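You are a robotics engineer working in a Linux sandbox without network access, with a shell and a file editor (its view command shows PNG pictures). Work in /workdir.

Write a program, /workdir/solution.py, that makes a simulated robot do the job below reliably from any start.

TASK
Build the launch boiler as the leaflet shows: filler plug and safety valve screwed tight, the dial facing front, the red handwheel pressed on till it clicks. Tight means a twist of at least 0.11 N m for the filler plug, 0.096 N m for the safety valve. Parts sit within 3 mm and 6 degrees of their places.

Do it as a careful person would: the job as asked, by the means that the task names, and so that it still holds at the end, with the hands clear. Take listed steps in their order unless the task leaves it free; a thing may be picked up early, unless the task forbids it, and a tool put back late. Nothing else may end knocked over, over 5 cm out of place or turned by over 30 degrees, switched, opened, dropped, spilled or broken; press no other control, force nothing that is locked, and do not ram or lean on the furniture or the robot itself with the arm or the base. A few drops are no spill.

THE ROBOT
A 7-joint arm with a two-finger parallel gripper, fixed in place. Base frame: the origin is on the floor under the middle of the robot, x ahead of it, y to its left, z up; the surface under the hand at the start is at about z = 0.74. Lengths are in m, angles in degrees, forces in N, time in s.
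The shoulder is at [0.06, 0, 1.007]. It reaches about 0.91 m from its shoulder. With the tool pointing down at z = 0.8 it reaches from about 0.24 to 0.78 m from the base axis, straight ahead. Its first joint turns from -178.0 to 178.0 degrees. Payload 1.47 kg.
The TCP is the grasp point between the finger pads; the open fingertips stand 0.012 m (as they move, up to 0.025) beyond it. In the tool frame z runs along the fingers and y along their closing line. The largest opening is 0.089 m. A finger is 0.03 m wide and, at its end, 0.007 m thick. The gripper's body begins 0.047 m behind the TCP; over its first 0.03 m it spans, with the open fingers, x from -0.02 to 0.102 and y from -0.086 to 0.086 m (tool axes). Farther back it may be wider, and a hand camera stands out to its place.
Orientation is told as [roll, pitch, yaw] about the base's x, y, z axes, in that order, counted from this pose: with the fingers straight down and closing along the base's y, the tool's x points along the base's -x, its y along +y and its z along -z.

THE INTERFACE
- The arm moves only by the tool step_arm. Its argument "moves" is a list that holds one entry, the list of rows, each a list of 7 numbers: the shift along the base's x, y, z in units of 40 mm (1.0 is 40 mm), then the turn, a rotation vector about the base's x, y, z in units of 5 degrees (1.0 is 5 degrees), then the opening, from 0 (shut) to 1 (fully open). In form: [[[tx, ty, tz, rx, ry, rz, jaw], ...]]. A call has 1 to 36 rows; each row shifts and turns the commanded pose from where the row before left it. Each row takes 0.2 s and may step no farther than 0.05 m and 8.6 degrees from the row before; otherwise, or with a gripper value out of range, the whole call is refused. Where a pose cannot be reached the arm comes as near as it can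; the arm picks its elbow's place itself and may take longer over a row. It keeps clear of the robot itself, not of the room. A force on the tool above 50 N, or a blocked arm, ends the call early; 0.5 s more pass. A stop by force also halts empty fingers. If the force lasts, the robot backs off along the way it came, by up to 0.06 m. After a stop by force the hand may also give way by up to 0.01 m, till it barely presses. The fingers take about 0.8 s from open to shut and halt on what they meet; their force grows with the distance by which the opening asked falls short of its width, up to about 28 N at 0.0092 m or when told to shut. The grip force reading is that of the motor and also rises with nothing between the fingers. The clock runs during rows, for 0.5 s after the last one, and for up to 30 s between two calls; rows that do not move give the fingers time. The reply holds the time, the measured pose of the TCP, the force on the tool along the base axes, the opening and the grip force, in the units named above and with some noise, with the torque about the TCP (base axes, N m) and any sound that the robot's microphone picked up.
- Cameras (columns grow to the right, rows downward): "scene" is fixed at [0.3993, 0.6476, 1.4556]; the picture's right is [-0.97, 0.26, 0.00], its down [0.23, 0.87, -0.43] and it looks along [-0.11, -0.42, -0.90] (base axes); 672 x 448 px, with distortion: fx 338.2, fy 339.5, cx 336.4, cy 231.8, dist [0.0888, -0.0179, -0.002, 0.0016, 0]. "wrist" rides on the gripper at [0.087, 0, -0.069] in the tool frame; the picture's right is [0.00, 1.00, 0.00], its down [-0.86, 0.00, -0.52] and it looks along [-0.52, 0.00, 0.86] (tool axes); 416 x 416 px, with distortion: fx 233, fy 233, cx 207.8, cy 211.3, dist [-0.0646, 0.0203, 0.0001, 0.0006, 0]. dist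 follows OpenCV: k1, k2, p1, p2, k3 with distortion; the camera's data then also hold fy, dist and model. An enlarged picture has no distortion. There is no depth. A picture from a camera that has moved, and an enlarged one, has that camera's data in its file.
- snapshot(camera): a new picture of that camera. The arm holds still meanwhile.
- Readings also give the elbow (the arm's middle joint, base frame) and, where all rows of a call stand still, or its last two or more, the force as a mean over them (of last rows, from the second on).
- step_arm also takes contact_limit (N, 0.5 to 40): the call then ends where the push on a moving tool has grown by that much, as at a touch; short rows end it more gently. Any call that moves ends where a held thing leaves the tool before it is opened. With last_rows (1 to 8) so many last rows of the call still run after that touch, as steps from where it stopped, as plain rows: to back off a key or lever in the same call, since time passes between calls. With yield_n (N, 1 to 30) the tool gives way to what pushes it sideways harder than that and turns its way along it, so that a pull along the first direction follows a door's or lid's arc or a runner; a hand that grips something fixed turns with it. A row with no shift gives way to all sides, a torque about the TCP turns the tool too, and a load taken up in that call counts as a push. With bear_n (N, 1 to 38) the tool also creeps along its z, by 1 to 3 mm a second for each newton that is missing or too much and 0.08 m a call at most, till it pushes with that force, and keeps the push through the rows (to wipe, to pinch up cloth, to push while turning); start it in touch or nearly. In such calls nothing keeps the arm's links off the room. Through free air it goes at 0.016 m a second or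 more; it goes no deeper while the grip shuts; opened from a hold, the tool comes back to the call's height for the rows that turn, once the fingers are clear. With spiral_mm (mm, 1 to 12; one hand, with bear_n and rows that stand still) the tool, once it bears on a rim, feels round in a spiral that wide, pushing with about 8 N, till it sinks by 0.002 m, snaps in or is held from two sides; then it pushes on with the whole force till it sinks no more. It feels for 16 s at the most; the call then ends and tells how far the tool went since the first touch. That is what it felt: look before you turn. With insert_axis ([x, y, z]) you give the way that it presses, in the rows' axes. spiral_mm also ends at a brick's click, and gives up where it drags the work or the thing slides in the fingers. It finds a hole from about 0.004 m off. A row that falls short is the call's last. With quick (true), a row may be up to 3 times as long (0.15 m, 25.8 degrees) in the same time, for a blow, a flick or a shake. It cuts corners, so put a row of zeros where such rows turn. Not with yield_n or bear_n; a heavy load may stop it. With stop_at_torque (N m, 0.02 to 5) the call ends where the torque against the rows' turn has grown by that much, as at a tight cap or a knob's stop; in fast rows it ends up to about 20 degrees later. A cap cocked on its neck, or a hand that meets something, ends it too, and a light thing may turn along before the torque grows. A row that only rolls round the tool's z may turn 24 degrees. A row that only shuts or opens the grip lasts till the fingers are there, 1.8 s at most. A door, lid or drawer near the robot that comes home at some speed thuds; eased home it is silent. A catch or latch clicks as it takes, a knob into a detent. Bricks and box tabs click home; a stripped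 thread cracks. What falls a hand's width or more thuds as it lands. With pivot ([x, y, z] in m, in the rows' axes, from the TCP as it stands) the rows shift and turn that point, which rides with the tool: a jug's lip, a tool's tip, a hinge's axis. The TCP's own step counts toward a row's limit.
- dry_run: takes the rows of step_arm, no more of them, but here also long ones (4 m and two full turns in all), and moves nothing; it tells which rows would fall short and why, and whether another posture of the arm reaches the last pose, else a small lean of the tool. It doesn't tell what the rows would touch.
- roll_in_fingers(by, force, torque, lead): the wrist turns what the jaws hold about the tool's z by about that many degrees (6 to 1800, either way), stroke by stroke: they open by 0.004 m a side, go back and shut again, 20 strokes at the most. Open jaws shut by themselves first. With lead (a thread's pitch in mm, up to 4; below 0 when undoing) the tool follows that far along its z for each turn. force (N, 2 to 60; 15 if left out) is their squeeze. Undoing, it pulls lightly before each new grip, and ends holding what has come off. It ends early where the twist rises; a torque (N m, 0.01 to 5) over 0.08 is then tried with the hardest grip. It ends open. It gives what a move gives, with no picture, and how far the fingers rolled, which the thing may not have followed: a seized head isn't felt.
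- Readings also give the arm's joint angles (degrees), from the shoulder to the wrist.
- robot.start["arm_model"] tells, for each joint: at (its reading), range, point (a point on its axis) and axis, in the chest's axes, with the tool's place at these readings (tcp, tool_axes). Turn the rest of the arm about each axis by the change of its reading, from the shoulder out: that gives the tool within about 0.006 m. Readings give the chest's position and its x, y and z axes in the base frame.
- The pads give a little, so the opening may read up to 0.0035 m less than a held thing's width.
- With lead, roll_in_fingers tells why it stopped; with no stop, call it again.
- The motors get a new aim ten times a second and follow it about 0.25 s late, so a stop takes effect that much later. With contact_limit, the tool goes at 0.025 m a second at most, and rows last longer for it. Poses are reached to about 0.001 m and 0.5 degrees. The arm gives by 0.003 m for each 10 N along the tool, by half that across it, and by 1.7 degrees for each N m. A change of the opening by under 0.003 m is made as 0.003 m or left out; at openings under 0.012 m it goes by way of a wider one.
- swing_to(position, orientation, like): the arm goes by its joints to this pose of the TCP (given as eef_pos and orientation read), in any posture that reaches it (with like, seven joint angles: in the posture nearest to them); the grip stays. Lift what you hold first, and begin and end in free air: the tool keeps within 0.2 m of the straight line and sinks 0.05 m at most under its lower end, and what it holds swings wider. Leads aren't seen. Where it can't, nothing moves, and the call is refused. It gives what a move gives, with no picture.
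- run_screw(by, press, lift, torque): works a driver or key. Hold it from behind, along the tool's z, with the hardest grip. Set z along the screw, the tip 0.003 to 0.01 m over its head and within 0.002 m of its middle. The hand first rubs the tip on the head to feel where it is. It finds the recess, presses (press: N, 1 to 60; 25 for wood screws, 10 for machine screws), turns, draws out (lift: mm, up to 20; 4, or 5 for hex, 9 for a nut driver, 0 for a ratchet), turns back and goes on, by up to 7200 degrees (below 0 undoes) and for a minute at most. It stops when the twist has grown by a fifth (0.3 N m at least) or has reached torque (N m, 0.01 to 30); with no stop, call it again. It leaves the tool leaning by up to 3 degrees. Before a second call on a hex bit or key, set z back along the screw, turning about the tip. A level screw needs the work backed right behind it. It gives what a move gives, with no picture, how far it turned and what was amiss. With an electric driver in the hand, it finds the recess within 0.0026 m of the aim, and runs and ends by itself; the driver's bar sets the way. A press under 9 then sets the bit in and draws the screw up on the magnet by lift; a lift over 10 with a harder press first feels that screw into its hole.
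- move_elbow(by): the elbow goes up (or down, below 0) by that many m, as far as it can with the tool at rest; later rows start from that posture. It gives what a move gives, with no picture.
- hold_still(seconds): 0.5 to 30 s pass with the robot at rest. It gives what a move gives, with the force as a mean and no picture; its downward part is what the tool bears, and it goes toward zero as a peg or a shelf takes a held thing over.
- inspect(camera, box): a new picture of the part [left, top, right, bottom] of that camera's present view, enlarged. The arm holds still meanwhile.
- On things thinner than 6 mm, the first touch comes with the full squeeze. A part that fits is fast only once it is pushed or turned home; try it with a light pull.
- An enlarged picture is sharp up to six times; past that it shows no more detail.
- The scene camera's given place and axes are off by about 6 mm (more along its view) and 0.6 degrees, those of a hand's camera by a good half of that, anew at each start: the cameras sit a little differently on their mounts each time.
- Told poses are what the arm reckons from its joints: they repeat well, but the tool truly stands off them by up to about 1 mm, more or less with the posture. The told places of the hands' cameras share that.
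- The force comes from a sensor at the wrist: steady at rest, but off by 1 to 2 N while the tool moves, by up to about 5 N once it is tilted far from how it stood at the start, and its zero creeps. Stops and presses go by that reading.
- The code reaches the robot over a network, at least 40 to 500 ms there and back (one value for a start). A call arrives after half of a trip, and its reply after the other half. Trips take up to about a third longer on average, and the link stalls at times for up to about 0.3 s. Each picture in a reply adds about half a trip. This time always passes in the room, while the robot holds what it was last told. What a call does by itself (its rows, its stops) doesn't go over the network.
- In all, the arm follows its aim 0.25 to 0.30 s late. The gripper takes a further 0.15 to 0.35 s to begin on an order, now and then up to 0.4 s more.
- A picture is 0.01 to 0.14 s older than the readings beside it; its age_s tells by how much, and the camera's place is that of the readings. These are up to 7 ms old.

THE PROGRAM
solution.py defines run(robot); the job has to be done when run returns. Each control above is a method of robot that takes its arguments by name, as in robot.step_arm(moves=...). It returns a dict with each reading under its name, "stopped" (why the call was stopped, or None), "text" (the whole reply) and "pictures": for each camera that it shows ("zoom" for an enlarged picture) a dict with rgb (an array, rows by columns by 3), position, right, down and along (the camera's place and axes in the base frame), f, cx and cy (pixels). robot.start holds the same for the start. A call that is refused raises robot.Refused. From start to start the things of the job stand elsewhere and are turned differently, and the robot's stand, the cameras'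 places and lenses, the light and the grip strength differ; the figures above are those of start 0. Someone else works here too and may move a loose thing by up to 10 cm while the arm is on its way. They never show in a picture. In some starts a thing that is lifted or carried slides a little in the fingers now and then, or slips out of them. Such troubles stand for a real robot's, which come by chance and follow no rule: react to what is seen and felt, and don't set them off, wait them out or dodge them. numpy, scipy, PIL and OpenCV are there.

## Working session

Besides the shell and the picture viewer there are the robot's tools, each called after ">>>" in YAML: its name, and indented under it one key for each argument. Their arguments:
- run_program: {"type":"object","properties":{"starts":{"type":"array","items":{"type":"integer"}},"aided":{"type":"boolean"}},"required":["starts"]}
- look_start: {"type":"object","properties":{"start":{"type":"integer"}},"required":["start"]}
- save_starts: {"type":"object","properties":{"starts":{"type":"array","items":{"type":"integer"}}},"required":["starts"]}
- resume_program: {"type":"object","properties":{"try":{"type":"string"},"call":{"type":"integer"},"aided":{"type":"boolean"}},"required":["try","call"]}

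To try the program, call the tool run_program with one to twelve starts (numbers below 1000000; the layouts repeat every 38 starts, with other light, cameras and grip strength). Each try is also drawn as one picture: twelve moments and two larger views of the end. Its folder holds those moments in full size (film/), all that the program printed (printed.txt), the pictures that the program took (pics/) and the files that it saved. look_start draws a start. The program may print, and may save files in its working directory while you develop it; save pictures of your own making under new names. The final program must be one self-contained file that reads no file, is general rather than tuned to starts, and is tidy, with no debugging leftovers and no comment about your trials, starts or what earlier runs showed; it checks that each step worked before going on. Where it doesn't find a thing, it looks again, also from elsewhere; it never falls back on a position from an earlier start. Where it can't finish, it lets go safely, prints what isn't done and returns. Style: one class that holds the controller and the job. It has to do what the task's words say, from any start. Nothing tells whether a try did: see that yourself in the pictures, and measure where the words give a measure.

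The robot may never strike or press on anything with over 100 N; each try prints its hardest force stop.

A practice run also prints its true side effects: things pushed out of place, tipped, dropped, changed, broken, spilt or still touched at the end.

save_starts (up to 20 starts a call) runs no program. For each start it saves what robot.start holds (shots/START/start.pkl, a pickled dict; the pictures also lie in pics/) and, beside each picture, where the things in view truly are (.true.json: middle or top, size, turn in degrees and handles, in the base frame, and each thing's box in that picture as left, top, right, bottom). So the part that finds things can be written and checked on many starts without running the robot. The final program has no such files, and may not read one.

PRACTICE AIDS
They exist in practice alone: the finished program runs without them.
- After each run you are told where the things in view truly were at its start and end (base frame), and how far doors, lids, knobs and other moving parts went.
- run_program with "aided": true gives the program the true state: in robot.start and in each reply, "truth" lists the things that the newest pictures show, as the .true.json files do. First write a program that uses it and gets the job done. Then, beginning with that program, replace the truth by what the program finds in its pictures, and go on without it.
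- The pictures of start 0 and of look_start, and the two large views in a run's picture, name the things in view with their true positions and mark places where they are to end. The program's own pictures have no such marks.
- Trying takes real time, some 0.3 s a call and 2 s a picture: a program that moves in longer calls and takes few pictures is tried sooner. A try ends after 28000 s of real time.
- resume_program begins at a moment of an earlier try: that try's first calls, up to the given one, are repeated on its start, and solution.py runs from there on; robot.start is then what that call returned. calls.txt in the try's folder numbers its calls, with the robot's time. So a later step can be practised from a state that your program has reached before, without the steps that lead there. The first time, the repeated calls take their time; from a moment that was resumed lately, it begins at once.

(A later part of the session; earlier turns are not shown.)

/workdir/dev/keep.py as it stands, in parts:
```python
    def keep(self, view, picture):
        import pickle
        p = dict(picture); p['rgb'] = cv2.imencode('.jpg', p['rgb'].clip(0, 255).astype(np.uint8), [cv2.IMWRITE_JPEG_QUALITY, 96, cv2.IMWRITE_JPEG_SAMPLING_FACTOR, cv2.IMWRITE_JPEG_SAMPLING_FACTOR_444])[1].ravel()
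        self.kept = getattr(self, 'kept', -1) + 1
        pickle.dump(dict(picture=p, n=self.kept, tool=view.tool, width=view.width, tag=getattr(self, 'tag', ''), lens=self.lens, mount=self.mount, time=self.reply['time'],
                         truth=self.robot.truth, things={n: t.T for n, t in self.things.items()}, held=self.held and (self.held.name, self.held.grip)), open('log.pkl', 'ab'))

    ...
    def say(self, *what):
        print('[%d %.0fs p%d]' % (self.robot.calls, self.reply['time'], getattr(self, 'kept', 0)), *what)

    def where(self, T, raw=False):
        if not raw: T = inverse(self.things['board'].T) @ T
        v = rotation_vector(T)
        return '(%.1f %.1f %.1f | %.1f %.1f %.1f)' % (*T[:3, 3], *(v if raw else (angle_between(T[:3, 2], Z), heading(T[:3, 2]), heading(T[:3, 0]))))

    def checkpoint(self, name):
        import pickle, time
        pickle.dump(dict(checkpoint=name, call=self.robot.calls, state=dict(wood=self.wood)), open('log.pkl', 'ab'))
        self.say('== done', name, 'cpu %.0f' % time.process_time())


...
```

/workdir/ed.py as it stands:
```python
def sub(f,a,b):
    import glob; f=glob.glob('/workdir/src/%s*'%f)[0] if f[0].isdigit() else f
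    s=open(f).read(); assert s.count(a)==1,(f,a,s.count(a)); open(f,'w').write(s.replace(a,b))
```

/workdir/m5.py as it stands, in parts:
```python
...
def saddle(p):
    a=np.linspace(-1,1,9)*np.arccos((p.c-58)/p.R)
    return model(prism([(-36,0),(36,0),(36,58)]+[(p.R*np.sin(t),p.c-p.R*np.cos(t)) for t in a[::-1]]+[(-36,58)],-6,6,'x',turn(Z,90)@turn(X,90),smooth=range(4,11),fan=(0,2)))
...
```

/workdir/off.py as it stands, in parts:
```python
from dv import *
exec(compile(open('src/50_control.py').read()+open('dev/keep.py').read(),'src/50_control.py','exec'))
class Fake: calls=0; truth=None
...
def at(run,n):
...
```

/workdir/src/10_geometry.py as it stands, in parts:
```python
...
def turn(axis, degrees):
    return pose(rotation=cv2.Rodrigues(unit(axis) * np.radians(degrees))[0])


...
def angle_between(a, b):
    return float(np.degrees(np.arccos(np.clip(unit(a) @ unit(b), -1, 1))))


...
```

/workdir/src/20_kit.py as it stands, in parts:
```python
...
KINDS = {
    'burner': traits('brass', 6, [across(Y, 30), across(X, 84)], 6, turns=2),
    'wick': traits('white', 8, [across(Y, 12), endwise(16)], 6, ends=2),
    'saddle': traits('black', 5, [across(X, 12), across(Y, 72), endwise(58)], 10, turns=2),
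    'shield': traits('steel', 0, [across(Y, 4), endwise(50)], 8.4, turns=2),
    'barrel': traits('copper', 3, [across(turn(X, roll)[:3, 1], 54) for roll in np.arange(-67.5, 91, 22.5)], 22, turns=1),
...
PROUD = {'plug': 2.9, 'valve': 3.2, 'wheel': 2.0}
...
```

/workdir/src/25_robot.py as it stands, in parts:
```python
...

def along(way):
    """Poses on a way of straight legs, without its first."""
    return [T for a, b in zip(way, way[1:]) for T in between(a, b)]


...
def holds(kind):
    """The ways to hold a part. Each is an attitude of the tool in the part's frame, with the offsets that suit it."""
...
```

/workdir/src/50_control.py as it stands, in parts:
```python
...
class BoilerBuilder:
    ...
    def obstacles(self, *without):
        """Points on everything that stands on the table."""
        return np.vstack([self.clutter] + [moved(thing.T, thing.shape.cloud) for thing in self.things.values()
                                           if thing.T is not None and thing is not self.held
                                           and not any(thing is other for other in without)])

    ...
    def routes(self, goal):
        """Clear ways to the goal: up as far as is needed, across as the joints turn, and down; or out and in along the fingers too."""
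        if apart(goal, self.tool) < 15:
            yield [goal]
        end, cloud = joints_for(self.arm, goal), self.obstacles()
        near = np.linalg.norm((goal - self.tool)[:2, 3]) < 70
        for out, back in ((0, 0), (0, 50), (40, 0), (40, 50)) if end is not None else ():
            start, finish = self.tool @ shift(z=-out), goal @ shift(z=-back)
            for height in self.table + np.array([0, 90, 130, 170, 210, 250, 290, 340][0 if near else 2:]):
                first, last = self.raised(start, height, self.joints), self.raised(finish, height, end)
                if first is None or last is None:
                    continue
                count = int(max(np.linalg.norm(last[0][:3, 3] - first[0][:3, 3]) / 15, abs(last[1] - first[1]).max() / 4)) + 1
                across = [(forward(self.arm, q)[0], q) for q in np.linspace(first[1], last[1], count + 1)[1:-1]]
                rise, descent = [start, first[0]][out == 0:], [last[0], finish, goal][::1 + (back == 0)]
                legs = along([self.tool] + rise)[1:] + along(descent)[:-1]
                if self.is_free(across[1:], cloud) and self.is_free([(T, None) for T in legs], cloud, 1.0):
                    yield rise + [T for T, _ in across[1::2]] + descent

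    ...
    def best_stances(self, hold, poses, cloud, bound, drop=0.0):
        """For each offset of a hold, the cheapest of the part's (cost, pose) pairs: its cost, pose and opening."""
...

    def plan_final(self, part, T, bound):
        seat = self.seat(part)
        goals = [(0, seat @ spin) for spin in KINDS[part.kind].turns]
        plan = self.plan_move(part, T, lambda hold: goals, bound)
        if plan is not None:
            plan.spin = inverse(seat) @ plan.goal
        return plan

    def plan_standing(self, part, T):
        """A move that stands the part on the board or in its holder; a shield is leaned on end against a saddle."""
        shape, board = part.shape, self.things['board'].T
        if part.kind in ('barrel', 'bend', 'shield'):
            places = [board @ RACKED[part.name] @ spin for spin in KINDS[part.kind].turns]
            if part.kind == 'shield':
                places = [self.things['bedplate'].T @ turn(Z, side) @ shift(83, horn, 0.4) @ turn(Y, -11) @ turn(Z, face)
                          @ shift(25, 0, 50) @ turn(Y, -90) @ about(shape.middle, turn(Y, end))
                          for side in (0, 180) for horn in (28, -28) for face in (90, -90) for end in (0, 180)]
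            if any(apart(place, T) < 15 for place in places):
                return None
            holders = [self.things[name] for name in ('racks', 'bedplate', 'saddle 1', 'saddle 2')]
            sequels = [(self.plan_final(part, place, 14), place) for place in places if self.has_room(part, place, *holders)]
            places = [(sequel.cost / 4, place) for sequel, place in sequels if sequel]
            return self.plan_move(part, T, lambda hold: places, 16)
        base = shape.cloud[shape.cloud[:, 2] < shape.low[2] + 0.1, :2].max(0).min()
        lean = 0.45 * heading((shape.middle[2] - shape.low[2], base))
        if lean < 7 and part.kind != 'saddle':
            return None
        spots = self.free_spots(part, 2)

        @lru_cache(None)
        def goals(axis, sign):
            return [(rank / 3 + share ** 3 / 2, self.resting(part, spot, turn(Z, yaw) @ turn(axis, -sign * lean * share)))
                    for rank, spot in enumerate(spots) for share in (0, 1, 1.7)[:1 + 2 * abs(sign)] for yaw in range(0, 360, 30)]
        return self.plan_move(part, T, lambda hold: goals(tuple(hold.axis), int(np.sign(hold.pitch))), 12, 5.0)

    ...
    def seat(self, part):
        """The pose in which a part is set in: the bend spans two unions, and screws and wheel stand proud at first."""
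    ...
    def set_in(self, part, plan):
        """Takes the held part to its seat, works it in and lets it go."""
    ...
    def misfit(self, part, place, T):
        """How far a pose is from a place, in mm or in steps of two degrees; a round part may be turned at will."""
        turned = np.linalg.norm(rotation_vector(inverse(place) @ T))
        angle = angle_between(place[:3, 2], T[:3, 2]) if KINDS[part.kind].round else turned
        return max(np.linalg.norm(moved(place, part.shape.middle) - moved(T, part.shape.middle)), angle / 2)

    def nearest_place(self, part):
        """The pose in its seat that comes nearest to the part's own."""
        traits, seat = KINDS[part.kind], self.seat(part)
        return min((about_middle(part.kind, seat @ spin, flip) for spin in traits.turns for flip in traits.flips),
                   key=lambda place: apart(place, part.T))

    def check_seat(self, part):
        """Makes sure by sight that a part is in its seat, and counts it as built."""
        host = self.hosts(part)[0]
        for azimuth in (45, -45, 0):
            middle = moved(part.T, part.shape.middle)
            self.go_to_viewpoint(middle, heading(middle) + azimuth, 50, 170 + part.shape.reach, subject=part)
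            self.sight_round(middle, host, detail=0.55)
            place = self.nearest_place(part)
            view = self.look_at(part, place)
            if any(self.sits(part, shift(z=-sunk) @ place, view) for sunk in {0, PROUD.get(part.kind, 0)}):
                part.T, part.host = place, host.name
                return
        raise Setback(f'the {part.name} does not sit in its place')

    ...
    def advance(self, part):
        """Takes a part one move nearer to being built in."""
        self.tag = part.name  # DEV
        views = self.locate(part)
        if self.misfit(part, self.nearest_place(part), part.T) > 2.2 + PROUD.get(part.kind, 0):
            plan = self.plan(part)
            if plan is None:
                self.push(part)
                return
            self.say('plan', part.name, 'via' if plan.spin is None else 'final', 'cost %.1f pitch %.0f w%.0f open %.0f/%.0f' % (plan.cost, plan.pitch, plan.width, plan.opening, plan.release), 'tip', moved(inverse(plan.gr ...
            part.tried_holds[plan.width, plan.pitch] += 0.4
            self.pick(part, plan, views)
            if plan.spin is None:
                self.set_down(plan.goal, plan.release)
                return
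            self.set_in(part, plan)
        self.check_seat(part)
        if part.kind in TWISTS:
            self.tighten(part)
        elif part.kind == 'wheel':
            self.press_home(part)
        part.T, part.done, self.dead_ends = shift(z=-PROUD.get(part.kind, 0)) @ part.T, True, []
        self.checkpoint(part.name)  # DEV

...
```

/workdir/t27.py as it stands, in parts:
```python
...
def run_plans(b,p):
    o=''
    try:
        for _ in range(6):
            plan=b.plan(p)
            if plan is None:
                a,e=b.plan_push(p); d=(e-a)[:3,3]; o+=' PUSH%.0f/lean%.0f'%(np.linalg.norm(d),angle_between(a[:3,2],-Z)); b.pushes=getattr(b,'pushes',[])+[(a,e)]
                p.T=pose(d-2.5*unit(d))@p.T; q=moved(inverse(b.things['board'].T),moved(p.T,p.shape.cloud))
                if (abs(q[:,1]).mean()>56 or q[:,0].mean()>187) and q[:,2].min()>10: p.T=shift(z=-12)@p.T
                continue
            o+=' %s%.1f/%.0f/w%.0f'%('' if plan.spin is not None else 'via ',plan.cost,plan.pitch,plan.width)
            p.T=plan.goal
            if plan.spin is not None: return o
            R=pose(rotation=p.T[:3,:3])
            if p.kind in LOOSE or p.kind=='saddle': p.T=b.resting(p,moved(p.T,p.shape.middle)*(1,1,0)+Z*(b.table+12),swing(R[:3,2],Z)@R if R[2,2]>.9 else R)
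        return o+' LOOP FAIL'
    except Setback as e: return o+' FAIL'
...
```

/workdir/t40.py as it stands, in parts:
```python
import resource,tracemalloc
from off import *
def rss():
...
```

```bash
cd /workdir && cut -c1-200 runs/022_start157/log.txt | grep -v '] lower' | tail -60
```

```text
[745 1680s p153] assembly [-0.2 -0.4 -0.3] yaw -0.01 bedplate [-0. -0. -0.] s0.91 n81 barrel [0.7 0.  0. ] s0.66 n341
[759 1702s p153] seated (0.8 0.2 1.1 | -0.3 0.0 -0.3) [-0.2 -0.7  2.8]
[767 1721s p154] assembly [-0.3 -0.2  0.1] yaw 0.01 bedplate [0. 0. 0.] s0.60 n357 barrel [-0.4 -0.1 -0. ] s0.68 n506
[768 1721s p155] sits dome s0.87 n135 best 0.87 (0.0 0.0 0.2 | -0.2 -0.1 0.6)
[768 1721s p155] == done dome cpu 164
[774 1740s p158] located dial (300.2 -22.4 0.8 | 1.1 -117.1 -0.3) s0.87 i0.81 o0.07 moved 1.2
[774 1740s p158] plan dial final cost 0.8 pitch 0 w12 open 25/25 tip [ 0.  0. 20.] lean 1 0
[777 1747s p159] hover (300.0 -22.9 1.0 | 0.5 -99.9 -0.1) s0.88 last 0.84
[781 1756s p159] grip w12.1 of 12.2 27.7 [-0.2  0.6  0.4] [ 0.1 -0.3]
[784 1762s p159] DROP dial (99.4 -12.0 137.4 | 0.7 -90.2 -0.5)
[785 1763s p159] heard  thud
the dial slipped out of the fingers
[789 1776s p160] assembly [0.3 0.  0.2] yaw 0.00 bedplate [0. 0. 0.] s0.70 n342 barrel [ 0.1 -0.1 -0. ] s0.69 n484
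[793 1776s p164] sits saddle 1 s0.83 n99 best 0.83 (-0.0 0.1 0.7 | -0.5 -0.4 -0.6)
[794 1776s p165] sits saddle 2 s0.76 n86 best 0.76 (0.0 0.0 -0.0 | -0.0 0.0 -0.0)
[796 1776s p167] sits shield 2 s0.86 n355 best 0.86 (-0.1 0.0 -0.8 | 0.5 -0.2 -0.1)
[797 1776s p168] sits barrel s0.70 n490 best 0.70 (-0.0 -0.0 -0.0 | -0.1 -0.0 -0.0)
[798 1776s p169] sits plug s0.98 n43 best 0.98 (0.0 0.1 0.3 | -0.3 0.0 -0.0)
[799 1776s p170] sits valve s0.81 n156 best 0.81 (-0.0 0.1 0.5 | -0.1 0.3 7.1)
[800 1776s p171] sits dome s0.90 n135 best 0.90 (0.0 0.0 0.0 | -0.0 0.0 0.0)
[803 1796s p172] assembly [-0.2  0.6 -0.3] yaw -0.05 bedplate [-0.  0. -0.] s0.65 n318 barrel [-0.2 -0.   0. ] s0.66 n408
[810 1800s p177] assembly [-0.3 -0.3  0.4] yaw -0.03 bedplate [-0. -0. -0.] s0.64 n377 barrel [ 0.4 -0.   0. ] s0.69 n496
[877 1898s p196] found dial (197.8 -221.0 5.2 | 89.4 108.8 -161.1) s0.69 i0.74 o0.03
[884 1940s p199] located dial (197.6 -220.7 6.1 | 89.5 109.1 -160.9) s0.94 i0.92 o0.03 moved 1.0
[884 1940s p199] push (189.1 -240.2 26.5 | 180.0 -172.0 -89.9) (189.1 -200.2 26.5 | 180.0 -172.0 -89.9)
[908 2038s p202] found dial (207.1 -187.8 6.1 | 89.8 134.6 -135.4) s0.70 i0.94 o0.04
[914 2070s p205] located dial (207.0 -188.2 6.2 | 89.7 134.6 -135.4) s0.93 i0.95 o0.05 moved 0.5
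[914 2070s p205] push (188.8 -209.3 26.5 | 180.0 -172.0 -89.9) (188.7 -189.3 26.5 | 180.0 -172.0 -89.9)
[935 2156s p208] found dial (212.1 -176.2 5.2 | 89.1 147.6 -122.4) s0.69 i0.77 o0.05
[941 2192s p211] located dial (211.9 -176.7 6.4 | 89.9 147.2 -122.8) s0.94 i0.96 o0.05 moved 0.9
[941 2192s p211] push (200.4 -201.4 26.6 | 180.0 -172.0 -74.9) (195.2 -182.1 26.6 | 180.0 -172.0 -74.9)
[965 2281s p214] found dial (212.9 -161.4 5.7 | 89.5 161.3 -108.7) s0.71 i0.74 o0.04
[971 2315s p217] located dial (212.9 -162.1 6.4 | 89.9 161.1 -108.9) s0.95 i0.97 o0.05 moved 0.7
[971 2315s p217] push (208.6 -188.6 26.7 | 180.0 -172.0 -59.9) (198.6 -171.3 26.7 | 180.0 -172.0 -59.9)
[994 2404s p220] found dial (210.9 -148.7 6.3 | 90.1 173.6 -96.4) s0.70 i0.76 o0.05
[999 2433s p223] located dial (210.7 -148.8 6.4 | 89.8 173.8 -96.2) s0.93 i0.96 o0.05 moved 0.3
[999 2433s p223] push (213.8 -175.0 26.6 | 180.0 -172.0 -44.9) (199.7 -160.8 26.6 | 180.0 -172.0 -44.9)
[1022 2517s p226] found dial (204.6 -135.1 6.1 | 90.0 -172.9 -82.9) s0.70 i0.96 o0.04
[1027 2548s p229] located dial (204.6 -135.2 6.3 | 90.0 -172.7 -82.7) s0.92 i0.97 o0.05 moved 0.2
[1027 2548s p229] push (142.4 -117.5 26.4 | 180.0 -172.0 150.1) (159.8 -127.5 26.4 | 180.0 -172.0 150.1)
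[1048 2617s p232] found dial (217.9 -141.9 5.9 | 89.7 -172.2 -82.3) s0.71 i0.96 o0.04
[1053 2640s p235] located dial (217.8 -142.2 6.6 | 89.9 -172.0 -82.0) s0.91 i0.97 o0.05 moved 0.7
[1053 2640s p235] push (227.8 -166.4 26.7 | 180.0 -172.0 -29.9) (210.4 -156.4 26.7 | 180.0 -172.0 -29.9)
[1074 2726s p238] found dial (207.1 -129.2 6.0 | 90.4 -157.0 -67.0) s0.66 i0.78 o0.04
[1080 2753s p241] located dial (207.1 -129.6 6.4 | 90.0 -157.1 -67.1) s0.93 i0.97 o0.04 moved 0.7
[1080 2753s p241] push (223.0 -150.3 26.5 | 180.0 -172.0 -14.9) (203.6 -145.2 26.5 | 180.0 -172.0 -14.9)
[1103 2838s p244] found dial (194.5 -120.5 6.4 | 90.5 -143.4 -53.4) s0.70 i0.75 o0.03
[1108 2863s p247] located dial (194.1 -121.1 6.5 | 89.9 -143.3 -53.3) s0.92 i0.97 o0.04 moved 0.8
[1108 2863s p247] push (140.8 -117.9 26.7 | 180.0 -172.0 150.1) (158.1 -127.8 26.7 | 180.0 -172.0 150.1)
[1129 2932s p250] found dial (203.5 -125.4 5.9 | 89.8 -136.4 -46.4) s0.70 i0.79 o0.04
[1135 2958s p253] located dial (203.1 -125.7 6.3 | 89.7 -136.1 -46.1) s0.92 i0.97 o0.04 moved 0.6
[1135 2958s p253] push (210.5 -158.8 26.6 | 180.0 -172.0 -29.9) (193.2 -148.8 26.6 | 180.0 -172.0 -29.9)
[1158 3043s p256] found dial (187.2 -118.3 6.3 | 90.0 -136.8 -46.8) s0.72 i0.96 o0.04
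[1163 3071s p259] located dial (187.0 -118.8 6.2 | 89.7 -136.8 -46.8) s0.92 i0.97 o0.04 moved 0.6
[1163 3071s p259] push (130.3 -126.6 26.5 | 180.0 -172.0 165.1) (149.7 -131.7 26.5 | 180.0 -172.0 165.1)
[1184 3139s p262] found dial (198.6 -123.0 6.6 | 90.5 -133.6 -43.6) s0.71 i0.95 o0.04
[1189 3165s p265] located dial (198.2 -123.3 6.5 | 89.8 -133.3 -43.3) s0.91 i0.97 o0.04 moved 0.5
[1189 3165s p265] push (204.1 -165.9 26.8 | 180.0 -172.0 -44.9) (190.0 -151.8 26.8 | 180.0 -172.0 -44.9)
the dial could not be put in its place
not done: dial, wheel, separator, separator top, bend, funnel, funnel top
```

```bash
cd /workdir && python - <<'E'
from ed import sub
sub('25','''def along(way):
    """Poses on a way''','''def poses_on(way):
    """Poses on a way''')
sub('50','legs = along([self.tool] + rise)[1:] + along(descent)[:-1]','legs = poses_on([self.tool] + rise)[1:] + poses_on(descent)[:-1]')
sub('dev/keep.py',"""self.say('== done', name, 'cpu %.0f' % time.process_time())""","""import resource
        self.say('== done', name, 'cpu %.0f' % time.process_time(), 'rss %.0f' % (resource.getrusage(0).ru_maxrss / 1024))""")
E
cat > t45.py <<'E'
from off import *
b=at('022_start157',235); p=b.things['dial']; B=b.things['board'].T
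print(b.where(p.T))
T=p.T
t=time.time()
for bound in (7,14,30): 
    pl=b.plan_final(p,T,bound); print('final',bound,pl and (pl.cost,pl.pitch,pl.width),time.time()-t)
pl=b.plan_standing(p,T); print('standing',pl and (pl.cost,pl.pitch,pl.width),time.time()-t)
cloud=b.obstacles(p); seat=b.seat(p)
for h in holds('dial'):
    a=b.best_stances(h,[(0,T)],cloud,99)[0]; g=b.best_stances(h,[(0,seat)],cloud,99)[0]
    if np.isfinite(a).any(): print(h.axis.round(2),h.width,h.pitch,'hold %.1f'%h.costs.min(),'take %.1f'%(a+h.costs).min(),'leave %.1f'%(g+h.costs).min(),'both %.1f'%(a+g+h.costs).min(), 'lean %.0f %.0f'%(angle_between((T@h.frame)[:3,2],-Z),angle_between((seat@h.frame)[:3,2],-Z)))
E
python t45.py
```

```text
(217.9 -141.9 5.9 | 89.7 -172.2 -82.3)
final 7 None 1.5734341144561768
final 14 None 2.534226179122925
final 30 None 3.5667784214019775
standing None 3.5668299198150635
[0. 0. 1.] 52 -172.5 hold 0.3 take 3.5 leave inf both inf lean 6 90
[0. 0. 1.] 52 -172.5 hold 0.3 take 1.8 leave inf both inf lean 6 90
[0. 0. 1.] 52 -165.0 hold 0.3 take 3.8 leave inf both inf lean 14 90
[0. 0. 1.] 52 -165.0 hold 0.3 take 2.0 leave inf both inf lean 14 90
[0. 0. 1.] 52 -157.5 hold 0.3 take 4.2 leave inf both inf lean 21 90
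[0. 0. 1.] 52 -157.5 hold 0.3 take 2.3 leave inf both inf lean 21 90
[0. 0. 1.] 52 -150.0 hold 0.3 take 4.4 leave inf both inf lean 29 90
[0. 0. 1.] 52 -150.0 hold 0.3 take 2.9 leave inf both inf lean 29 90
[0. 0. 1.] 52 -142.5 hold 0.3 take 4.9 leave inf both inf lean 36 90
[0. 0. 1.] 52 120.0 hold 0.3 take 9.5 leave inf both inf lean 61 90
[0. 0. 1.] 52 127.5 hold 0.3 take 8.4 leave inf both inf lean 54 90
[0. 0. 1.] 52 135.0 hold 0.3 take 7.7 leave inf both inf lean 46 90
[0. 0. 1.] 52 142.5 hold 0.3 take 6.5 leave inf both inf lean 39 90
[0. 0. 1.] 52 142.5 hold 0.3 take 7.3 leave inf both inf lean 39 90
[0. 0. 1.] 52 150.0 hold 0.3 take 6.0 leave inf both inf lean 31 90
[0. 0. 1.] 52 150.0 hold 0.3 take 6.0 leave inf both inf lean 31 90
[0. 0. 1.] 52 157.5 hold 0.3 take 4.3 leave inf both inf lean 24 90
[0. 0. 1.] 52 157.5 hold 0.3 take 4.3 leave inf both inf lean 24 90
[0. 0. 1.] 52 165.0 hold 0.3 take 3.8 leave inf both inf lean 16 90
[0. 0. 1.] 52 165.0 hold 0.3 take 3.3 leave inf both inf lean 16 90
[0. 0. 1.] 52 172.5 hold 0.3 take 3.5 leave inf both inf lean 9 90
[0. 0. 1.] 52 172.5 hold 0.3 take 2.2 leave inf both inf lean 9 90
[0. 0. 1.] 52 180.0 hold 0.3 take 3.2 leave inf both inf lean 1 90
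[0. 0. 1.] 52 180.0 hold 0.3 take 1.7 leave inf both inf lean 1 90
[1. 0. 0.] 30 -135.0 hold 0.6 take 5.7 leave inf both inf lean 45 135
[1. 0. 0.] 30 -127.5 hold 0.6 take 3.7 leave inf both inf lean 38 128
[1. 0. 0.] 30 -127.5 hold 0.6 take 4.7 leave inf both inf lean 38 128
[1. 0. 0.] 30 -120.0 hold 0.6 take 3.5 leave inf both inf lean 30 120
[1. 0. 0.] 30 -120.0 hold 0.6 take 4.0 leave inf both inf lean 30 120
[1. 0. 0.] 30 -112.5 hold 0.6 take 2.9 leave inf both inf lean 23 113
[1. 0. 0.] 30 -112.5 hold 0.6 take 3.2 leave inf both inf lean 23 113
[1. 0. 0.] 30 -105.0 hold 0.6 take 2.6 leave inf both inf lean 15 105
[1. 0. 0.] 30 -105.0 hold 0.6 take 2.6 leave inf both inf lean 15 105
[1. 0. 0.] 30 -97.5 hold 0.6 take 2.5 leave inf both inf lean 8 98
[1. 0. 0.] 30 -97.5 hold 0.6 take 2.5 leave inf both inf lean 8 98
[1. 0. 0.] 30 -90.0 hold 0.6 take 2.2 leave inf both inf lean 1 90
[1. 0. 0.] 30 -90.0 hold 0.6 take 2.2 leave inf both inf lean 1 90
[1. 0. 0.] 30 -82.5 hold 0.6 take 2.5 leave inf both inf lean 7 83
[1. 0. 0.] 30 -82.5 hold 0.6 take 2.5 leave inf both inf lean 7 83
[1. 0. 0.] 30 -75.0 hold 0.6 take 2.7 leave inf both inf lean 15 75
[1. 0. 0.] 30 -75.0 hold 0.6 take 2.7 leave inf both inf lean 15 75
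[1. 0. 0.] 30 -67.5 hold 0.6 take 2.9 leave inf both inf lean 22 68
[1. 0. 0.] 30 -67.5 hold 0.6 take 2.9 leave inf both inf lean 22 68
[1. 0. 0.] 30 -60.0 hold 0.6 take 3.2 leave inf both inf lean 30 60
[1. 0. 0.] 30 -60.0 hold 0.6 take 3.4 leave inf both inf lean 30 60
[1. 0. 0.] 30 -52.5 hold 0.6 take 4.1 leave inf both inf lean 37 53
[1. 0. 0.] 30 -45.0 hold 0.6 take 4.4 leave inf both inf lean 45 45
[1. 0. 0.] 30 -37.5 hold 0.6 take 5.4 leave inf both inf lean 52 38
[ 0.92  0.   -0.38] 30 -127.5 hold 0.9 take 6.7 leave inf both inf lean 60 143
[ 0.92  0.   -0.38] 30 -120.0 hold 0.7 take 5.6 leave inf both inf lean 52 137
[ 0.92  0.   -0.38] 30 -112.5 hold 0.7 take 4.9 leave inf both inf lean 45 131
[ 0.92  0.   -0.38] 30 -105.0 hold 0.6 take 3.4 leave inf both inf lean 37 124
[ 0.92  0.   -0.38] 30 -105.0 hold 0.6 take 4.6 leave inf both inf lean 37 124
[ 0.92  0.   -0.38] 30 -97.5 hold 0.6 take 3.2 leave inf both inf lean 30 118
[ 0.92  0.   -0.38] 30 -97.5 hold 0.6 take 4.3 leave inf both inf lean 30 118
[ 0.92  0.   -0.38] 30 -90.0 hold 0.6 take 3.0 leave inf both inf lean 22 111
[ 0.92  0.   -0.38] 30 -90.0 hold 0.6 take 3.9 leave inf both inf lean 22 111
[ 0.92  0.   -0.38] 30 -82.5 hold 0.6 take 2.8 leave inf both inf lean 15 104
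[ 0.92  0.   -0.38] 30 -82.5 hold 0.6 take 3.5 leave inf both inf lean 15 104
[ 0.92  0.   -0.38] 30 -75.0 hold 0.6 take 2.5 leave inf both inf lean 7 97
[ 0.92  0.   -0.38] 30 -75.0 hold 0.6 take 2.9 leave inf both inf lean 7 97
[ 0.92  0.   -0.38] 30 -67.5 hold 0.6 take 2.3 leave inf both inf lean 1 90
[ 0.92  0.   -0.38] 30 -67.5 hold 0.6 take 2.3 leave inf both inf lean 1 90
[ 0.92  0.   -0.38] 30 -60.0 hold 0.6 take 2.6 leave inf both inf lean 8 83
[ 0.92  0.   -0.38] 30 -60.0 hold 0.6 take 2.6 leave inf both inf lean 8 83
[ 0.92  0.   -0.38] 30 -52.5 hold 0.6 take 3.1 leave inf both inf lean 15 76
[ 0.92  0.   -0.38] 30 -52.5 hold 0.6 take 3.1 leave inf both inf lean 15 76
[ 0.92  0.   -0.38] 30 -45.0 hold 0.6 take 3.3 leave inf both inf lean 23 69
[ 0.92  0.   -0.38] 30 -45.0 hold 0.6 take 3.3 leave inf both inf lean 23 69
[ 0.92  0.   -0.38] 30 -37.5 hold 0.6 take 3.7 leave inf both inf lean 30 63
[ 0.92  0.   -0.38] 30 -37.5 hold 0.6 take 3.7 leave inf both inf lean 30 63
[ 0.92  0.   -0.38] 30 -30.0 hold 0.6 take 4.3 leave inf both inf lean 38 56
[ 0.92  0.   -0.38] 30 -30.0 hold 0.6 take 4.8 leave inf both inf lean 38 56
[ 0.92  0.   -0.38] 30 -22.5 hold 0.6 take 5.4 leave inf both inf lean 45 49
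[ 0.92  0.   -0.38] 30 -15.0 hold 0.6 take 6.8 leave inf both inf lean 53 43
[0.92 0.   0.38] 30 -150.0 hold 0.6 take 3.8 leave inf both inf lean 38 124
[0.92 0.   0.38] 30 -142.5 hold 0.6 take 3.3 leave inf both inf lean 31 118
[0.92 0.   0.38] 30 -135.0 hold 0.6 take 3.0 leave inf both inf lean 23 111
[0.92 0.   0.38] 30 -127.5 hold 0.6 take 3.6 leave inf both inf lean 16 104
[0.92 0.   0.38] 30 -127.5 hold 0.6 take 2.8 leave inf both inf lean 16 104
[0.92 0.   0.38] 30 -120.0 hold 0.6 take 2.5 leave inf both inf lean 8 97
[0.92 0.   0.38] 30 -120.0 hold 0.6 take 2.5 leave inf both inf lean 8 97
[0.92 0.   0.38] 30 -112.5 hold 0.6 take 2.2 leave inf both inf lean 1 90
[0.92 0.   0.38] 30 -112.5 hold 0.6 take 2.2 leave inf both inf lean 1 90
[0.92 0.   0.38] 30 -105.0 hold 0.6 take 2.6 leave inf both inf lean 7 83
[0.92 0.   0.38] 30 -105.0 hold 0.6 take 2.6 leave inf both inf lean 7 83
[0.92 0.   0.38] 30 -97.5 hold 0.6 take 2.7 leave inf both inf lean 14 76
[0.92 0.   0.38] 30 -97.5 hold 0.6 take 2.7 leave inf both inf lean 14 76
[0.92 0.   0.38] 30 -90.0 hold 0.6 take 2.9 leave inf both inf lean 22 69
[0.92 0.   0.38] 30 -90.0 hold 0.6 take 2.9 leave inf both inf lean 22 69
[0.92 0.   0.38] 30 -82.5 hold 0.6 take 3.4 leave inf both inf lean 29 63
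[0.92 0.   0.38] 30 -82.5 hold 0.6 take 3.4 leave inf both inf lean 29 63
[0.92 0.   0.38] 30 -75.0 hold 0.6 take 3.8 leave inf both inf lean 37 56
[0.92 0.   0.38] 30 -67.5 hold 0.6 take 4.4 leave inf both inf lean 44 49
[0.92 0.   0.38] 30 -60.0 hold 0.6 take 5.4 leave inf both inf lean 52 43
[ 0.71  0.   -0.71] 30 -97.5 hold 1.2 take 5.6 leave inf both inf lean 52 124
[ 0.71  0.   -0.71] 30 -90.0 hold 1.0 take 5.5 leave inf both inf lean 44 120
[ 0.71  0.   -0.71] 30 -82.5 hold 0.7 take 5.3 leave inf both inf lean 37 116
[ 0.71  0.   -0.71] 30 -75.0 hold 0.7 take 3.2 leave inf both inf lean 29 111
[ 0.71  0.   -0.71] 30 -75.0 hold 0.7 take 4.9 leave inf both inf lean 29 111
[ 0.71  0.   -0.71] 30 -67.5 hold 0.6 take 2.7 leave inf both inf lean 22 106
[ 0.71  0.   -0.71] 30 -67.5 hold 0.6 take 4.3 leave inf both inf lean 22 106
[ 0.71  0.   -0.71] 30 -60.0 hold 0.6 take 2.4 leave inf both inf lean 14 101
[ 0.71  0.   -0.71] 30 -60.0 hold 0.6 take 3.9 leave inf both inf lean 14 101
[ 0.71  0.   -0.71] 30 -52.5 hold 0.6 take 2.3 leave inf both inf lean 7 95
[ 0.71  0.   -0.71] 30 -52.5 hold 0.6 take 3.7 leave inf both inf lean 7 95
[ 0.71  0.   -0.71] 30 -45.0 hold 0.6 take 2.2 leave inf both inf lean 1 90
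[ 0.71  0.   -0.71] 30 -45.0 hold 0.6 take 3.3 leave inf both inf lean 1 90
[ 0.71  0.   -0.71] 30 -37.5 hold 0.6 take 3.4 leave inf both inf lean 8 85
[ 0.71  0.   -0.71] 30 -37.5 hold 0.6 take 4.0 leave inf both inf lean 8 85
[ 0.71  0.   -0.71] 30 -30.0 hold 0.6 take 6.4 leave inf both inf lean 16 79
[ 0.71  0.   -0.71] 30 -30.0 hold 0.6 take 6.4 leave inf both inf lean 16 79
[ 0.71  0.   -0.71] 30 -15.0 hold 0.7 take 5.7 leave inf both inf lean 31 69
[ 0.71  0.   -0.71] 30 -15.0 hold 0.7 take 5.7 leave inf both inf lean 31 69
[ 0.71  0.   -0.71] 30 -7.5 hold 0.7 take 6.4 leave inf both inf lean 38 65
[ 0.71  0.   -0.71] 30 -7.5 hold 0.7 take 5.9 leave inf both inf lean 38 65
[ 0.71  0.   -0.71] 30 0.0 hold 0.7 take 6.9 leave inf both inf lean 46 60
[ 0.71  0.   -0.71] 30 7.5 hold 0.7 take 7.7 leave inf both inf lean 53 56
[ 0.71  0.   -0.71] 30 15.0 hold 0.6 take 8.7 leave inf both inf lean 61 52
[0.71 0.   0.71] 30 -172.5 hold 0.7 take 3.9 leave inf both inf lean 39 116
[0.71 0.   0.71] 30 -172.5 hold 0.7 take 4.1 leave inf both inf lean 39 116
[0.71 0.   0.71] 30 -165.0 hold 0.7 take 3.2 leave inf both inf lean 31 111
[0.71 0.   0.71] 30 -165.0 hold 0.7 take 3.2 leave inf both inf lean 31 111
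[0.71 0.   0.71] 30 -157.5 hold 0.6 take 2.7 leave inf both inf lean 24 106
[0.71 0.   0.71] 30 -157.5 hold 0.6 take 2.7 leave inf both inf lean 24 106
[0.71 0.   0.71] 30 -150.0 hold 0.6 take 2.4 leave inf both inf lean 16 101
[0.71 0.   0.71] 30 -150.0 hold 0.6 take 2.4 leave inf both inf lean 16 101
[0.71 0.   0.71] 30 -142.5 hold 0.6 take 2.3 leave inf both inf lean 9 95
[0.71 0.   0.71] 30 -142.5 hold 0.6 take 2.3 leave inf both inf lean 9 95
[0.71 0.   0.71] 30 -135.0 hold 0.6 take 2.1 leave inf both inf lean 1 90
[0.71 0.   0.71] 30 -135.0 hold 0.6 take 2.1 leave inf both inf lean 1 90
[0.71 0.   0.71] 30 -127.5 hold 0.6 take 2.6 leave inf both inf lean 6 85
[0.71 0.   0.71] 30 -127.5 hold 0.6 take 2.6 leave inf both inf lean 6 85
[0.71 0.   0.71] 30 -120.0 hold 0.6 take 4.7 leave inf both inf lean 14 79
[0.71 0.   0.71] 30 -120.0 hold 0.6 take 4.4 leave inf both inf lean 14 79
[0.71 0.   0.71] 30 -105.0 hold 0.7 take 4.0 leave inf both inf lean 29 69
[0.71 0.   0.71] 30 -105.0 hold 0.7 take 4.4 leave inf both inf lean 29 69
[0.71 0.   0.71] 30 -97.5 hold 0.7 take 4.2 leave inf both inf lean 36 65
[0.71 0.   0.71] 30 180.0 hold 1.0 take 5.0 leave inf both inf lean 46 120
```

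```bash
cd /workdir && python - <<'E'
from ed import sub
sub('50','''    def plan_final(self, part, T, bound):
        seat = self.seat(part)
        goals = [(0, seat @ spin) for spin in KINDS[part.kind].turns]''','''    def plan_final(self, part, T, bound, spins=None):
        seat = self.seat(part)
        goals = [(0, seat @ spin) for spin in spins or KINDS[part.kind].turns]''')
sub('50','''        """A move that stands the part on the board or in its holder; a shield is leaned on end against a saddle."""
        shape, board = part.shape, self.things['board'].T
''','''        """A move that stands the part up, to be gripped anew.

        It goes on the board or in its holder; a shield on end against a saddle, the dial into its socket facing another way."""
        shape, board = part.shape, self.things['board'].T
        if part.kind == 'dial':
            return self.plan_final(part, T, 14, [turn(Z, angle) for angle in (90, 180, 270)])
''')
sub('50','''            self.set_in(part, plan)
        self.check_seat(part)''','''            self.set_in(part, plan)
            if not self.is_placed(part):
                return
        self.check_seat(part)''')
sub('50','''        if self.misfit(part, self.nearest_place(part), part.T) > 2.2 + PROUD.get(part.kind, 0):
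''','''        if not self.is_placed(part):
''')
sub('50','''    def check_seat(self, part):''','''    def is_placed(self, part):
        return self.misfit(part, self.nearest_place(part), part.T) <= 2.2 + PROUD.get(part.kind, 0)

    def check_seat(self, part):''')
sub('50','places = [(sequel.cost / 4, place)','places = [(sequel.cost / 2, place)')
E
sed -i 's/            if plan.spin is not None: return o/            if plan.spin is not None and b.is_placed(p): return o/' t27.py
cat > t45.py <<'E'
from t27 import *
for n in (199,205,235,265):
    b=at('022_start157',n+1); p=b.things['dial']; print(b.where(p.T)); t=time.time(); print(run_plans(b,p),time.time()-t)
E
python t45.py; rm -f fails.pkl; (python t27.py 0 12 dial & python t27.py 3 12 dial; wait)
```

```text
0 dial : d[1.-.-.3] 3.2/-30/w12 | d[-.1.-.] 11.0/8/w30 | d[-1.-.-.3] 5.7/60/w12 | d[.-1.-.] 5.9/-82/w30 5.8/-38/w30 6.7/38/w30 (22s) | d[-.1.-.] 6.0/75/w30 6.7/38/w30 | d[-.1.-.] 6.5/75/w30 6.7/38/w30 | d[.-1..] 6.0/-22/w30 4.4/15/w12 | d[1..-.3] 3.1/-30/w12 | d[-.-1.-.] 6.1/-68/w30 5.8/-38/w30 6.7/38/w30 (21s) | d[-.-1.-.] 6.1/-75/w30 5.8/-38/w30 6.7/38/w30 (23s) | d[.1.-.] 6.1/75/w30 6.7/38/w30 | d[.1.-.] 6.8/30/w30
3 dial : d[.-1.-.] 6.4/-22/w30 4.2/15/w12 | d[.1..] 6.4/52/w30 6.8/38/w30 | d[.1.-.] 5.8/22/w30 | d[1..-.3] 2.8/-45/w12 | d[-.-1..] via 8.5/-112/w30 6.3/0/w30 | d[.-1..]@266,23,5 8.2/-90/w30 5.3/-45/w30 5.3/-45/w30 5.3/-45/w30 5.3/-45/w30 5.3/-45/w30 LOOP FAIL (64s) | d[-.1.-.] 5.7/15/w30 | d[.1.-.] 6.7/45/w30 6.8/38/w30 | d[-.1..] 7.6/45/w30 6.8/38/w30 | d[.1.-.] 11.9/120/w30 6.8/38/w30 | d[-.-1..]@229,50,5 5.8/-82/w30 5.3/-45/w30 5.3/-45/w30 5.3/-45/w30 5.3/-45/w30 5.3/-45/w30 LOOP FAIL (63s) | d[.1.-.] 6.5/30/w30Traceback (most recent call last):
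  File "/workdir/t45.py", line 3, in <module>
    b=at('022_start157',n+1); p=b.things['dial']; print(b.where(p.T)); t=time.time(); print(run_plans(b,p),time.time()-t)
                                                        ~~~~~~~^^^^^
  File "src/50_control.py", line 1098, in where
ValueError: matmul: Input operand 1 does not have enough dimensions (has 0, gufunc core with signature (n?,k),(k,m?)->(n?,m?) requires 1)
```

```bash
cd /workdir && sed -i 's/^            R=pose(rotation=p.T\[:3,:3\])/            if plan.spin is not None: continue\n&/' t27.py && cat > t45.py <<'E'
from t27 import *
for n in (199,205,235,265):
    b=at('022_start157',n); p=b.things['dial']; print(b.where(p.T)); t=time.time(); print(run_plans(b,p),time.time()-t)
E
rm -f fails.pkl; (python t45.py; python t27.py 0 12 dial) & python t27.py 3 12 dial; python t27.py 2 12 dial; wait
```

```text
(197.8 -221.0 5.2 | 89.4 108.8 -161.1)
 6.7/-82/w30 0.8/0/w12 2.7701961994171143
(207.1 -187.8 6.1 | 89.8 134.6 -135.4)
 6.4/-22/w30 0.8/0/w12 2.424516439437866
(217.9 -141.9 5.9 | 89.7 -172.2 -82.3)
 5.8/-75/w30 0.8/0/w12 2.6035430431365967
(198.6 -123.0 6.6 | 90.5 -133.6 -43.6)
 5.9/-75/w30 0.8/0/w12 2.378328561782837
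3 dial : d[.-1.-.] 6.4/-22/w30 0.8/0/w12 | d[.1..] 6.4/52/w30 0.8/0/w12 | d[.1.-.] 5.8/22/w30 | d[1..-.3] 2.8/-45/w12 | d[-.-1..] via 8.5/-112/w30 6.3/0/w30 | d[.-1..] 8.2/-90/w30 0.8/0/w12 | d[-.1.-.] 5.7/15/w30 | d[.1.-.] 6.7/45/w30 0.8/0/w12 | d[-.1..] 7.6/45/w30 0.8/0/w12 | d[.1.-.] 11.9/120/w30 0.8/0/w12 | d[-.-1..] 5.8/-82/w30 0.8/0/w12 | d[.1.-.] 6.5/30/w30
0 dial : d[1.-.-.3] 3.2/-30/w12 | d[-.1.-.] 11.0/8/w30 | d[-1.-.-.3] 5.7/60/w12 | d[.-1.-.] 5.9/-82/w30 0.8/0/w12 | d[-.1.-.] 6.0/75/w30 0.8/0/w12 | d[-.1.-.] 6.5/75/w30 0.8/0/w12 | d[.-1..] 6.0/-22/w30 0.8/0/w12 | d[1..-.3] 3.1/-30/w12 | d[-.-1.-.] 6.1/-68/w30 0.8/0/w12 | d[-.-1.-.] 6.1/-75/w30 0.8/0/w12 | d[.1.-.] 6.1/75/w30 0.8/0/w12 | d[.1.-.] 6.8/30/w30
2 dial : d[-.-1.-.] 9.7/-52/w30 0.8/0/w12 | d[-.-1.-.] 6.4/-22/w30 0.8/0/w12 | d[.1.-.] 13.6/90/w30 0.8/0/w12 | d[.1.-.] 10.9/82/w30 | d[-.-1.-.] 6.2/-90/w30 0.8/0/w12 | d[-.-1.-.] 11.5/-82/w30 0.8/0/w12 | d[.1.-.] 12.5/105/w30 | d[-.-1.-.] 9.5/-38/w30 0.8/0/w12 | d[-.-1.-.] 7.3/-52/w30 0.8/0/w12 | d[1.-.-.3] 6.4/-45/w30 0.8/0/w12 | d[-.1.-.] 12.1/98/w30 0.8/0/w12 | d[-1..-.3] 3.4/45/w12
```

```bash
cd /workdir && cat t38.py t42.py; cut -c1-200 runs/022_start158/log.txt | grep -v '] lower' | grep -v '] assembly' | tail -70
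```

```text
from off import *
def local(run,ns,xy,name):
    b=at(run,ns[0]); b.things[name].T=None; vs=b.steady([b.view(n) for n in ns]); t0=time.time()
    b.find_missing(vs,(xy[0]-150,xy[0]+150),(xy[1]-150,xy[1]+150)); print(run,ns,'%.0fs'%(time.time()-t0))
    T=b.things[name].T
    return [overlay(v,[(SHAPES['shield'],T)] if T is not None else [],crop=(moved(b.things['board'].T,(*xy,30)),110,400)) for v in vs]
def loc(run,ns,name):
    b=at(run,ns[-1]); p=b.things[name]; views=b.prepare([b.view(n) for n in ns],p); t0=time.time()
    for v in views: v.play=0.6
    one = fitted(p.kind, p.T, views, (4, 3, 2, 1.2, 0.7)); print('first',b.where(one.T),'%.2f %.2f %.2f'%(one.support,one.inside,one.outside))
    rivals = [one] + sightings(p.kind, [moved(p.T,p.shape.middle)], views, b.things['board'].T)[:1]
    one = max((polished(p.kind, r.T, views) for r in rivals), key=lambda one: one.worth); print('best',b.where(one.T),'%.2f %.2f %.2f'%(one.support,one.inside,one.outside),'%.0fs'%(time.time()-t0))
    return [overlay(v,[(p.shape,one.T)],scale=400/max(v.size)) for v in one.views]
ims=local('020_start115',[90,91,92],(-160,-57),'shield 2')+local('020_start115',[119,120,121],(96,-10),'shield 2')+local('020_start149',[95,96,97],(90,10),'shield 1')
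ims+=loc('020_start149',[72,73],'shield 1')+loc('020_start115',[113,114],'shield 2')+loc('020_start115',[117,118],'shield 2')
mont(ims,'v/a.png',5)
print(len(attitudes('shield')))
from off import *
ims=[]
for run,n in (('022_start158',128),('022_start158',149),('022_start158',172),('022_start158',125)):
    b=at(run,n); p=b.things['shield 1']; views=b.prepare([b.view(n-1),b.view(n)],p)
    for v in views: v.play=0.6
    print(run,n,'prior',b.where(p.T))
    fits=[]
    for step in [np.eye(4),turn(X,180),shift(8),shift(-8),shift(9)@turn(X,180),shift(-9)@turn(X,180)]:
        one=fitted('shield',about_middle('shield',p.T,step),views,(4,3,2,1.2,0.7),(8,8,8,15,15,15)); fits.append(one)
        print('  ',b.where(one.T),'s%.2f i%.2f o%.2f w%.1f'%(one.support,one.inside,one.outside,one.worth),[hole_match(p.shape,one.T,v) and np.round(hole_match(p.shape,one.T,v),2) for v in one.views])
    for v in views: ims.append(overlay(v,[],crop=(moved(p.T,p.shape.middle),70,420)))
mont(ims,'v/a.png',4)
[494 1027s p114] sits saddle 2 s0.78 n264 best 0.78 (0.0 0.1 -0.4 | -0.4 -0.2 0.4)
[507 1057s p117] found shield (-251.7 -40.3 1.6 | 90.2 92.7 -177.3) s0.76 i0.56 o0.19
[513 1078s p120] located shield 1 (-251.3 -40.3 2.9 | 90.2 92.7 -177.3) s0.76 i0.50 o0.31 moved 1.3
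[513 1078s p120] plan shield 1 via cost 8.2 pitch -135 w50 open 63/63 tip [ 8.6  8.3 25. ] lean 45 34
[516 1098s p121] hover (-250.8 -40.4 2.8 | 90.1 92.6 -177.4) s0.75 last 0.74
[523 1109s p121] grip w50.0 of 50.0 27.1 [ 0.9 -0.2 -0.9] [0.3 0.1]
[527 1118s p122] in hand s0.63 (-0.2 0.2 -0.1 | -0.2 -0.0 0.0)
[550 1159s p125] located shield 1 (-72.4 -55.2 62.3 | 90.0 89.8 179.6) s0.79 i0.41 o0.34 moved 1.8
[550 1159s p125] plan shield 1 final cost 4.5 pitch -45 w4 open 17/17 tip [-7.1  0.  40.6] lean 46 45
[551 1166s p125] travel: no clear way 98.9 [ 43.  10.  24. 112. -21.  67. -57.] 0
[553 1170s p125] travel: no clear way 223.1 [ 43.  50.   7.  28.  12. 146.   8.] 0
[555 1172s p125] travel: no clear way 223.5 [ 43.  50.   8.  28.  12. 146.   8.] 0
the arm did not get there: no clear way
[561 1190s p128] located shield 1 (-68.0 -5.8 68.0 | 90.0 -90.1 -179.8) s0.58 i0.56 o0.34 moved 7.2
[561 1190s p128] plan shield 1 final cost 6.9 pitch -60 w4 open 17/17 tip [-4.3  0.  55.2] lean 32 60
[564 1199s p129] hover (-68.0 -5.9 67.8 | 89.9 -90.1 -179.9) s0.57 last 0.41
[572 1211s p129] grip w4.0 of 4.0 24.9 [-0.8 -0.1  0.1] [ 0.2 -1. ]
[576 1221s p130] in hand s0.83 (0.0 0.1 3.0 | -0.0 0.0 0.1)
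[579 1224s p132] in hand s0.76 (0.0 0.4 0.0 | 0.1 -0.0 -0.3)
[603 1254s p133] STUCK (-2.2 0.5 5.7 | -0.2 -0.8 -0.2) [-0.2  0.2  4.7]
[607 1259s p134] pitch? s0.71 vs 0.63 (0.0 -0.0 0.1 | 0.0 4.8 -0.0)
[607 1259s p134] in hand s0.63 (0.0 -0.0 -0.0 | 0.0 0.0 -0.0)
[631 1289s p135] seated (-1.0 -0.1 5.6 | 0.0 -0.3 0.1) [ 0.4 -0.4  4.2]
[639 1305s p137] sits shield 1 s0.31 n358 best 0.37 (-2.2 0.0 2.8 | -0.6 7.1 0.8)
[644 1319s p139] sits shield 1 s0.37 n352 best 0.37 (-0.1 0.2 1.2 | -0.2 -0.8 -0.6)
[648 1322s p141] sits shield 1 s0.32 n384 best 0.34 (0.2 -0.2 4.0 | 0.6 0.3 0.0)
the shield 1 does not sit in its place
[654 1335s p144] located shield 1 (-1.6 29.7 83.2 | 134.3 -0.4 180.0) s0.84 i0.62 o0.40 moved 32.6
[654 1335s p144] plan shield 1 via cost 3.3 pitch -105 w4 open 17/17 tip [-21.4  -0.   13.1] lean 29 19
[657 1351s p145] hover (-1.4 29.6 83.2 | 134.3 -0.4 179.9) s0.85 last 0.99
[662 1360s p145] grip w4.0 of 4.0 24.8 [-0.1 -0.3 -1.3] [ 0.3 -0.2]
[666 1368s p146] in hand s0.94 (0.0 0.1 -0.0 | 0.0 -0.0 -0.1)
[689 1404s p149] located shield 1 (74.2 -3.5 52.5 | 89.8 -90.3 -1.0) s0.69 i0.54 o0.53 moved 9.0
[689 1404s p149] plan shield 1 final cost 7.4 pitch -60 w4 open 17/17 tip [-4.3  0.  55.2] lean 32 60
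[692 1414s p150] hover (74.0 -3.5 52.2 | 89.8 -90.3 -1.0) s0.67 last 0.49
[700 1426s p150] grip w4.0 of 4.0 24.9 [-0.9 -0.5  1.4] [-0.3 -0.4]
[704 1436s p151] in hand s0.59 (-0.0 0.7 -0.0 | 0.0 0.0 -0.1)
[737 1476s p152] STUCK (5.4 1.8 4.9 | 0.2 -0.1 0.2) [ 0.4 -0.1  4.7]
[739 1479s p152] travel: no clear way 6.6 [ 58.  39.  14.  94. -59.  90. -39.] 0
[743 1486s p153] in hand s0.78 (0.0 -0.5 0.0 | -0.0 0.0 0.2)
[783 1535s p154] STUCK (3.7 1.3 2.9 | 0.5 0.2 -0.2) [-0.7  0.5  5. ]
[787 1540s p155] in hand s0.62 (-0.0 -0.6 3.0 | -0.0 -0.0 0.1)
[814 1572s p156] STUCK (4.8 0.7 2.0 | 0.0 0.1 -0.7) [ 0.7 -1.5  5.1]
[818 1577s p157] pitch? s0.62 vs 0.55 (-0.0 -0.1 0.2 | 0.0 11.4 -0.1)
[818 1577s p157] in hand s0.55 (0.0 0.9 3.0 | -0.0 -0.0 0.0)
[850 1617s p158] seated (0.4 0.4 2.5 | 0.2 0.4 -0.1) [-0.2  0.2  4.6]
[858 1633s p160] sits shield 1 s0.43 n358 best 0.57 (-2.2 0.0 3.8 | -0.2 6.2 0.7)
[863 1647s p162] sits shield 1 s0.46 n352 best 0.62 (-2.3 0.2 4.1 | -0.3 5.2 -0.4)
[867 1661s p164] sits shield 1 s0.44 n358 best 0.58 (-2.2 0.1 3.8 | -0.3 6.1 0.6)
the shield 1 does not sit in its place
[873 1679s p167] located shield 1 (-1.6 30.8 67.5 | 173.7 169.8 0.3) s0.81 i0.87 o0.43 moved 7.9
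[873 1679s p167] plan shield 1 via cost 5.9 pitch -128 w4 open 17/17 tip [-11.1   0.    5.1] lean 46 39
[876 1704s p168] hover (-1.7 30.6 67.6 | 173.7 169.1 0.3) s0.83 last 0.98
[884 1717s p168] grip w4.0 of 4.0 24.6 [-0.6  1.4  1.6] [0.3 0.5]
[888 1725s p169] in hand s0.96 (0.0 0.3 -0.1 | 0.5 0.0 0.2)
[910 1757s p172] located shield 1 (69.4 -55.0 72.2 | 90.3 90.6 179.1) s0.79 i0.58 o0.55 moved 11.3
[910 1757s p172] plan shield 1 final cost 4.4 pitch 52 w4 open 17/17 tip [ 5.1  0.  47.8] lean 40 52
[913 1766s p173] hover (69.5 -55.0 72.2 | 90.3 90.6 179.2) s0.79 last 0.85
[921 1778s p173] grip w4.0 of 4.0 25.0 [ 0.5  0.6 -0.5] [-0.4  0.3]
[926 1790s p174] pitch? s0.92 vs 0.66 (0.7 0.2 5.5 | -0.0 26.4 -0.0)
[926 1790s p174] in hand s0.92 (0.7 0.2 5.5 | -0.0 26.4 -0.0)
[929 1795s p175] travel: None 5.5 [  10.   25.   28.  109.   18.   54. -110.] [  34.   23.    2.  108.   30.   58. -118.]
[933 1802s p176] in hand s0.88 (0.0 0.0 0.0 | 0.3 0.0 -0.3)
[947 1820s p177] seated (-1.7 0.7 1.8 | 0.1 -0.3 -0.1) [-1.   0.7  3. ]
[955 1833s p179] sits shield 1 s0.38 n319 best 0.38 (0.0 0.1 0.8 | -1.5 -0.6 0.8)
[960 1846s p181] sits shield 1 s0.32 n351 best 0.35 (-0.1 2.3 2.0 | 6.1 -0.5 -0.4)
[964 1849s p183] sits shield 1 s0.34 n350 best 0.36 (-0.0 2.3 2.3 | 5.8 0.1 0.0)
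the shield 1 does not sit in its place
the shield 1 could not be put in its place
not done: shield 1, shield 2, barrel, plug, valve, dome, dial, wheel, separator, separator top, bend, funnel, funnel top
```

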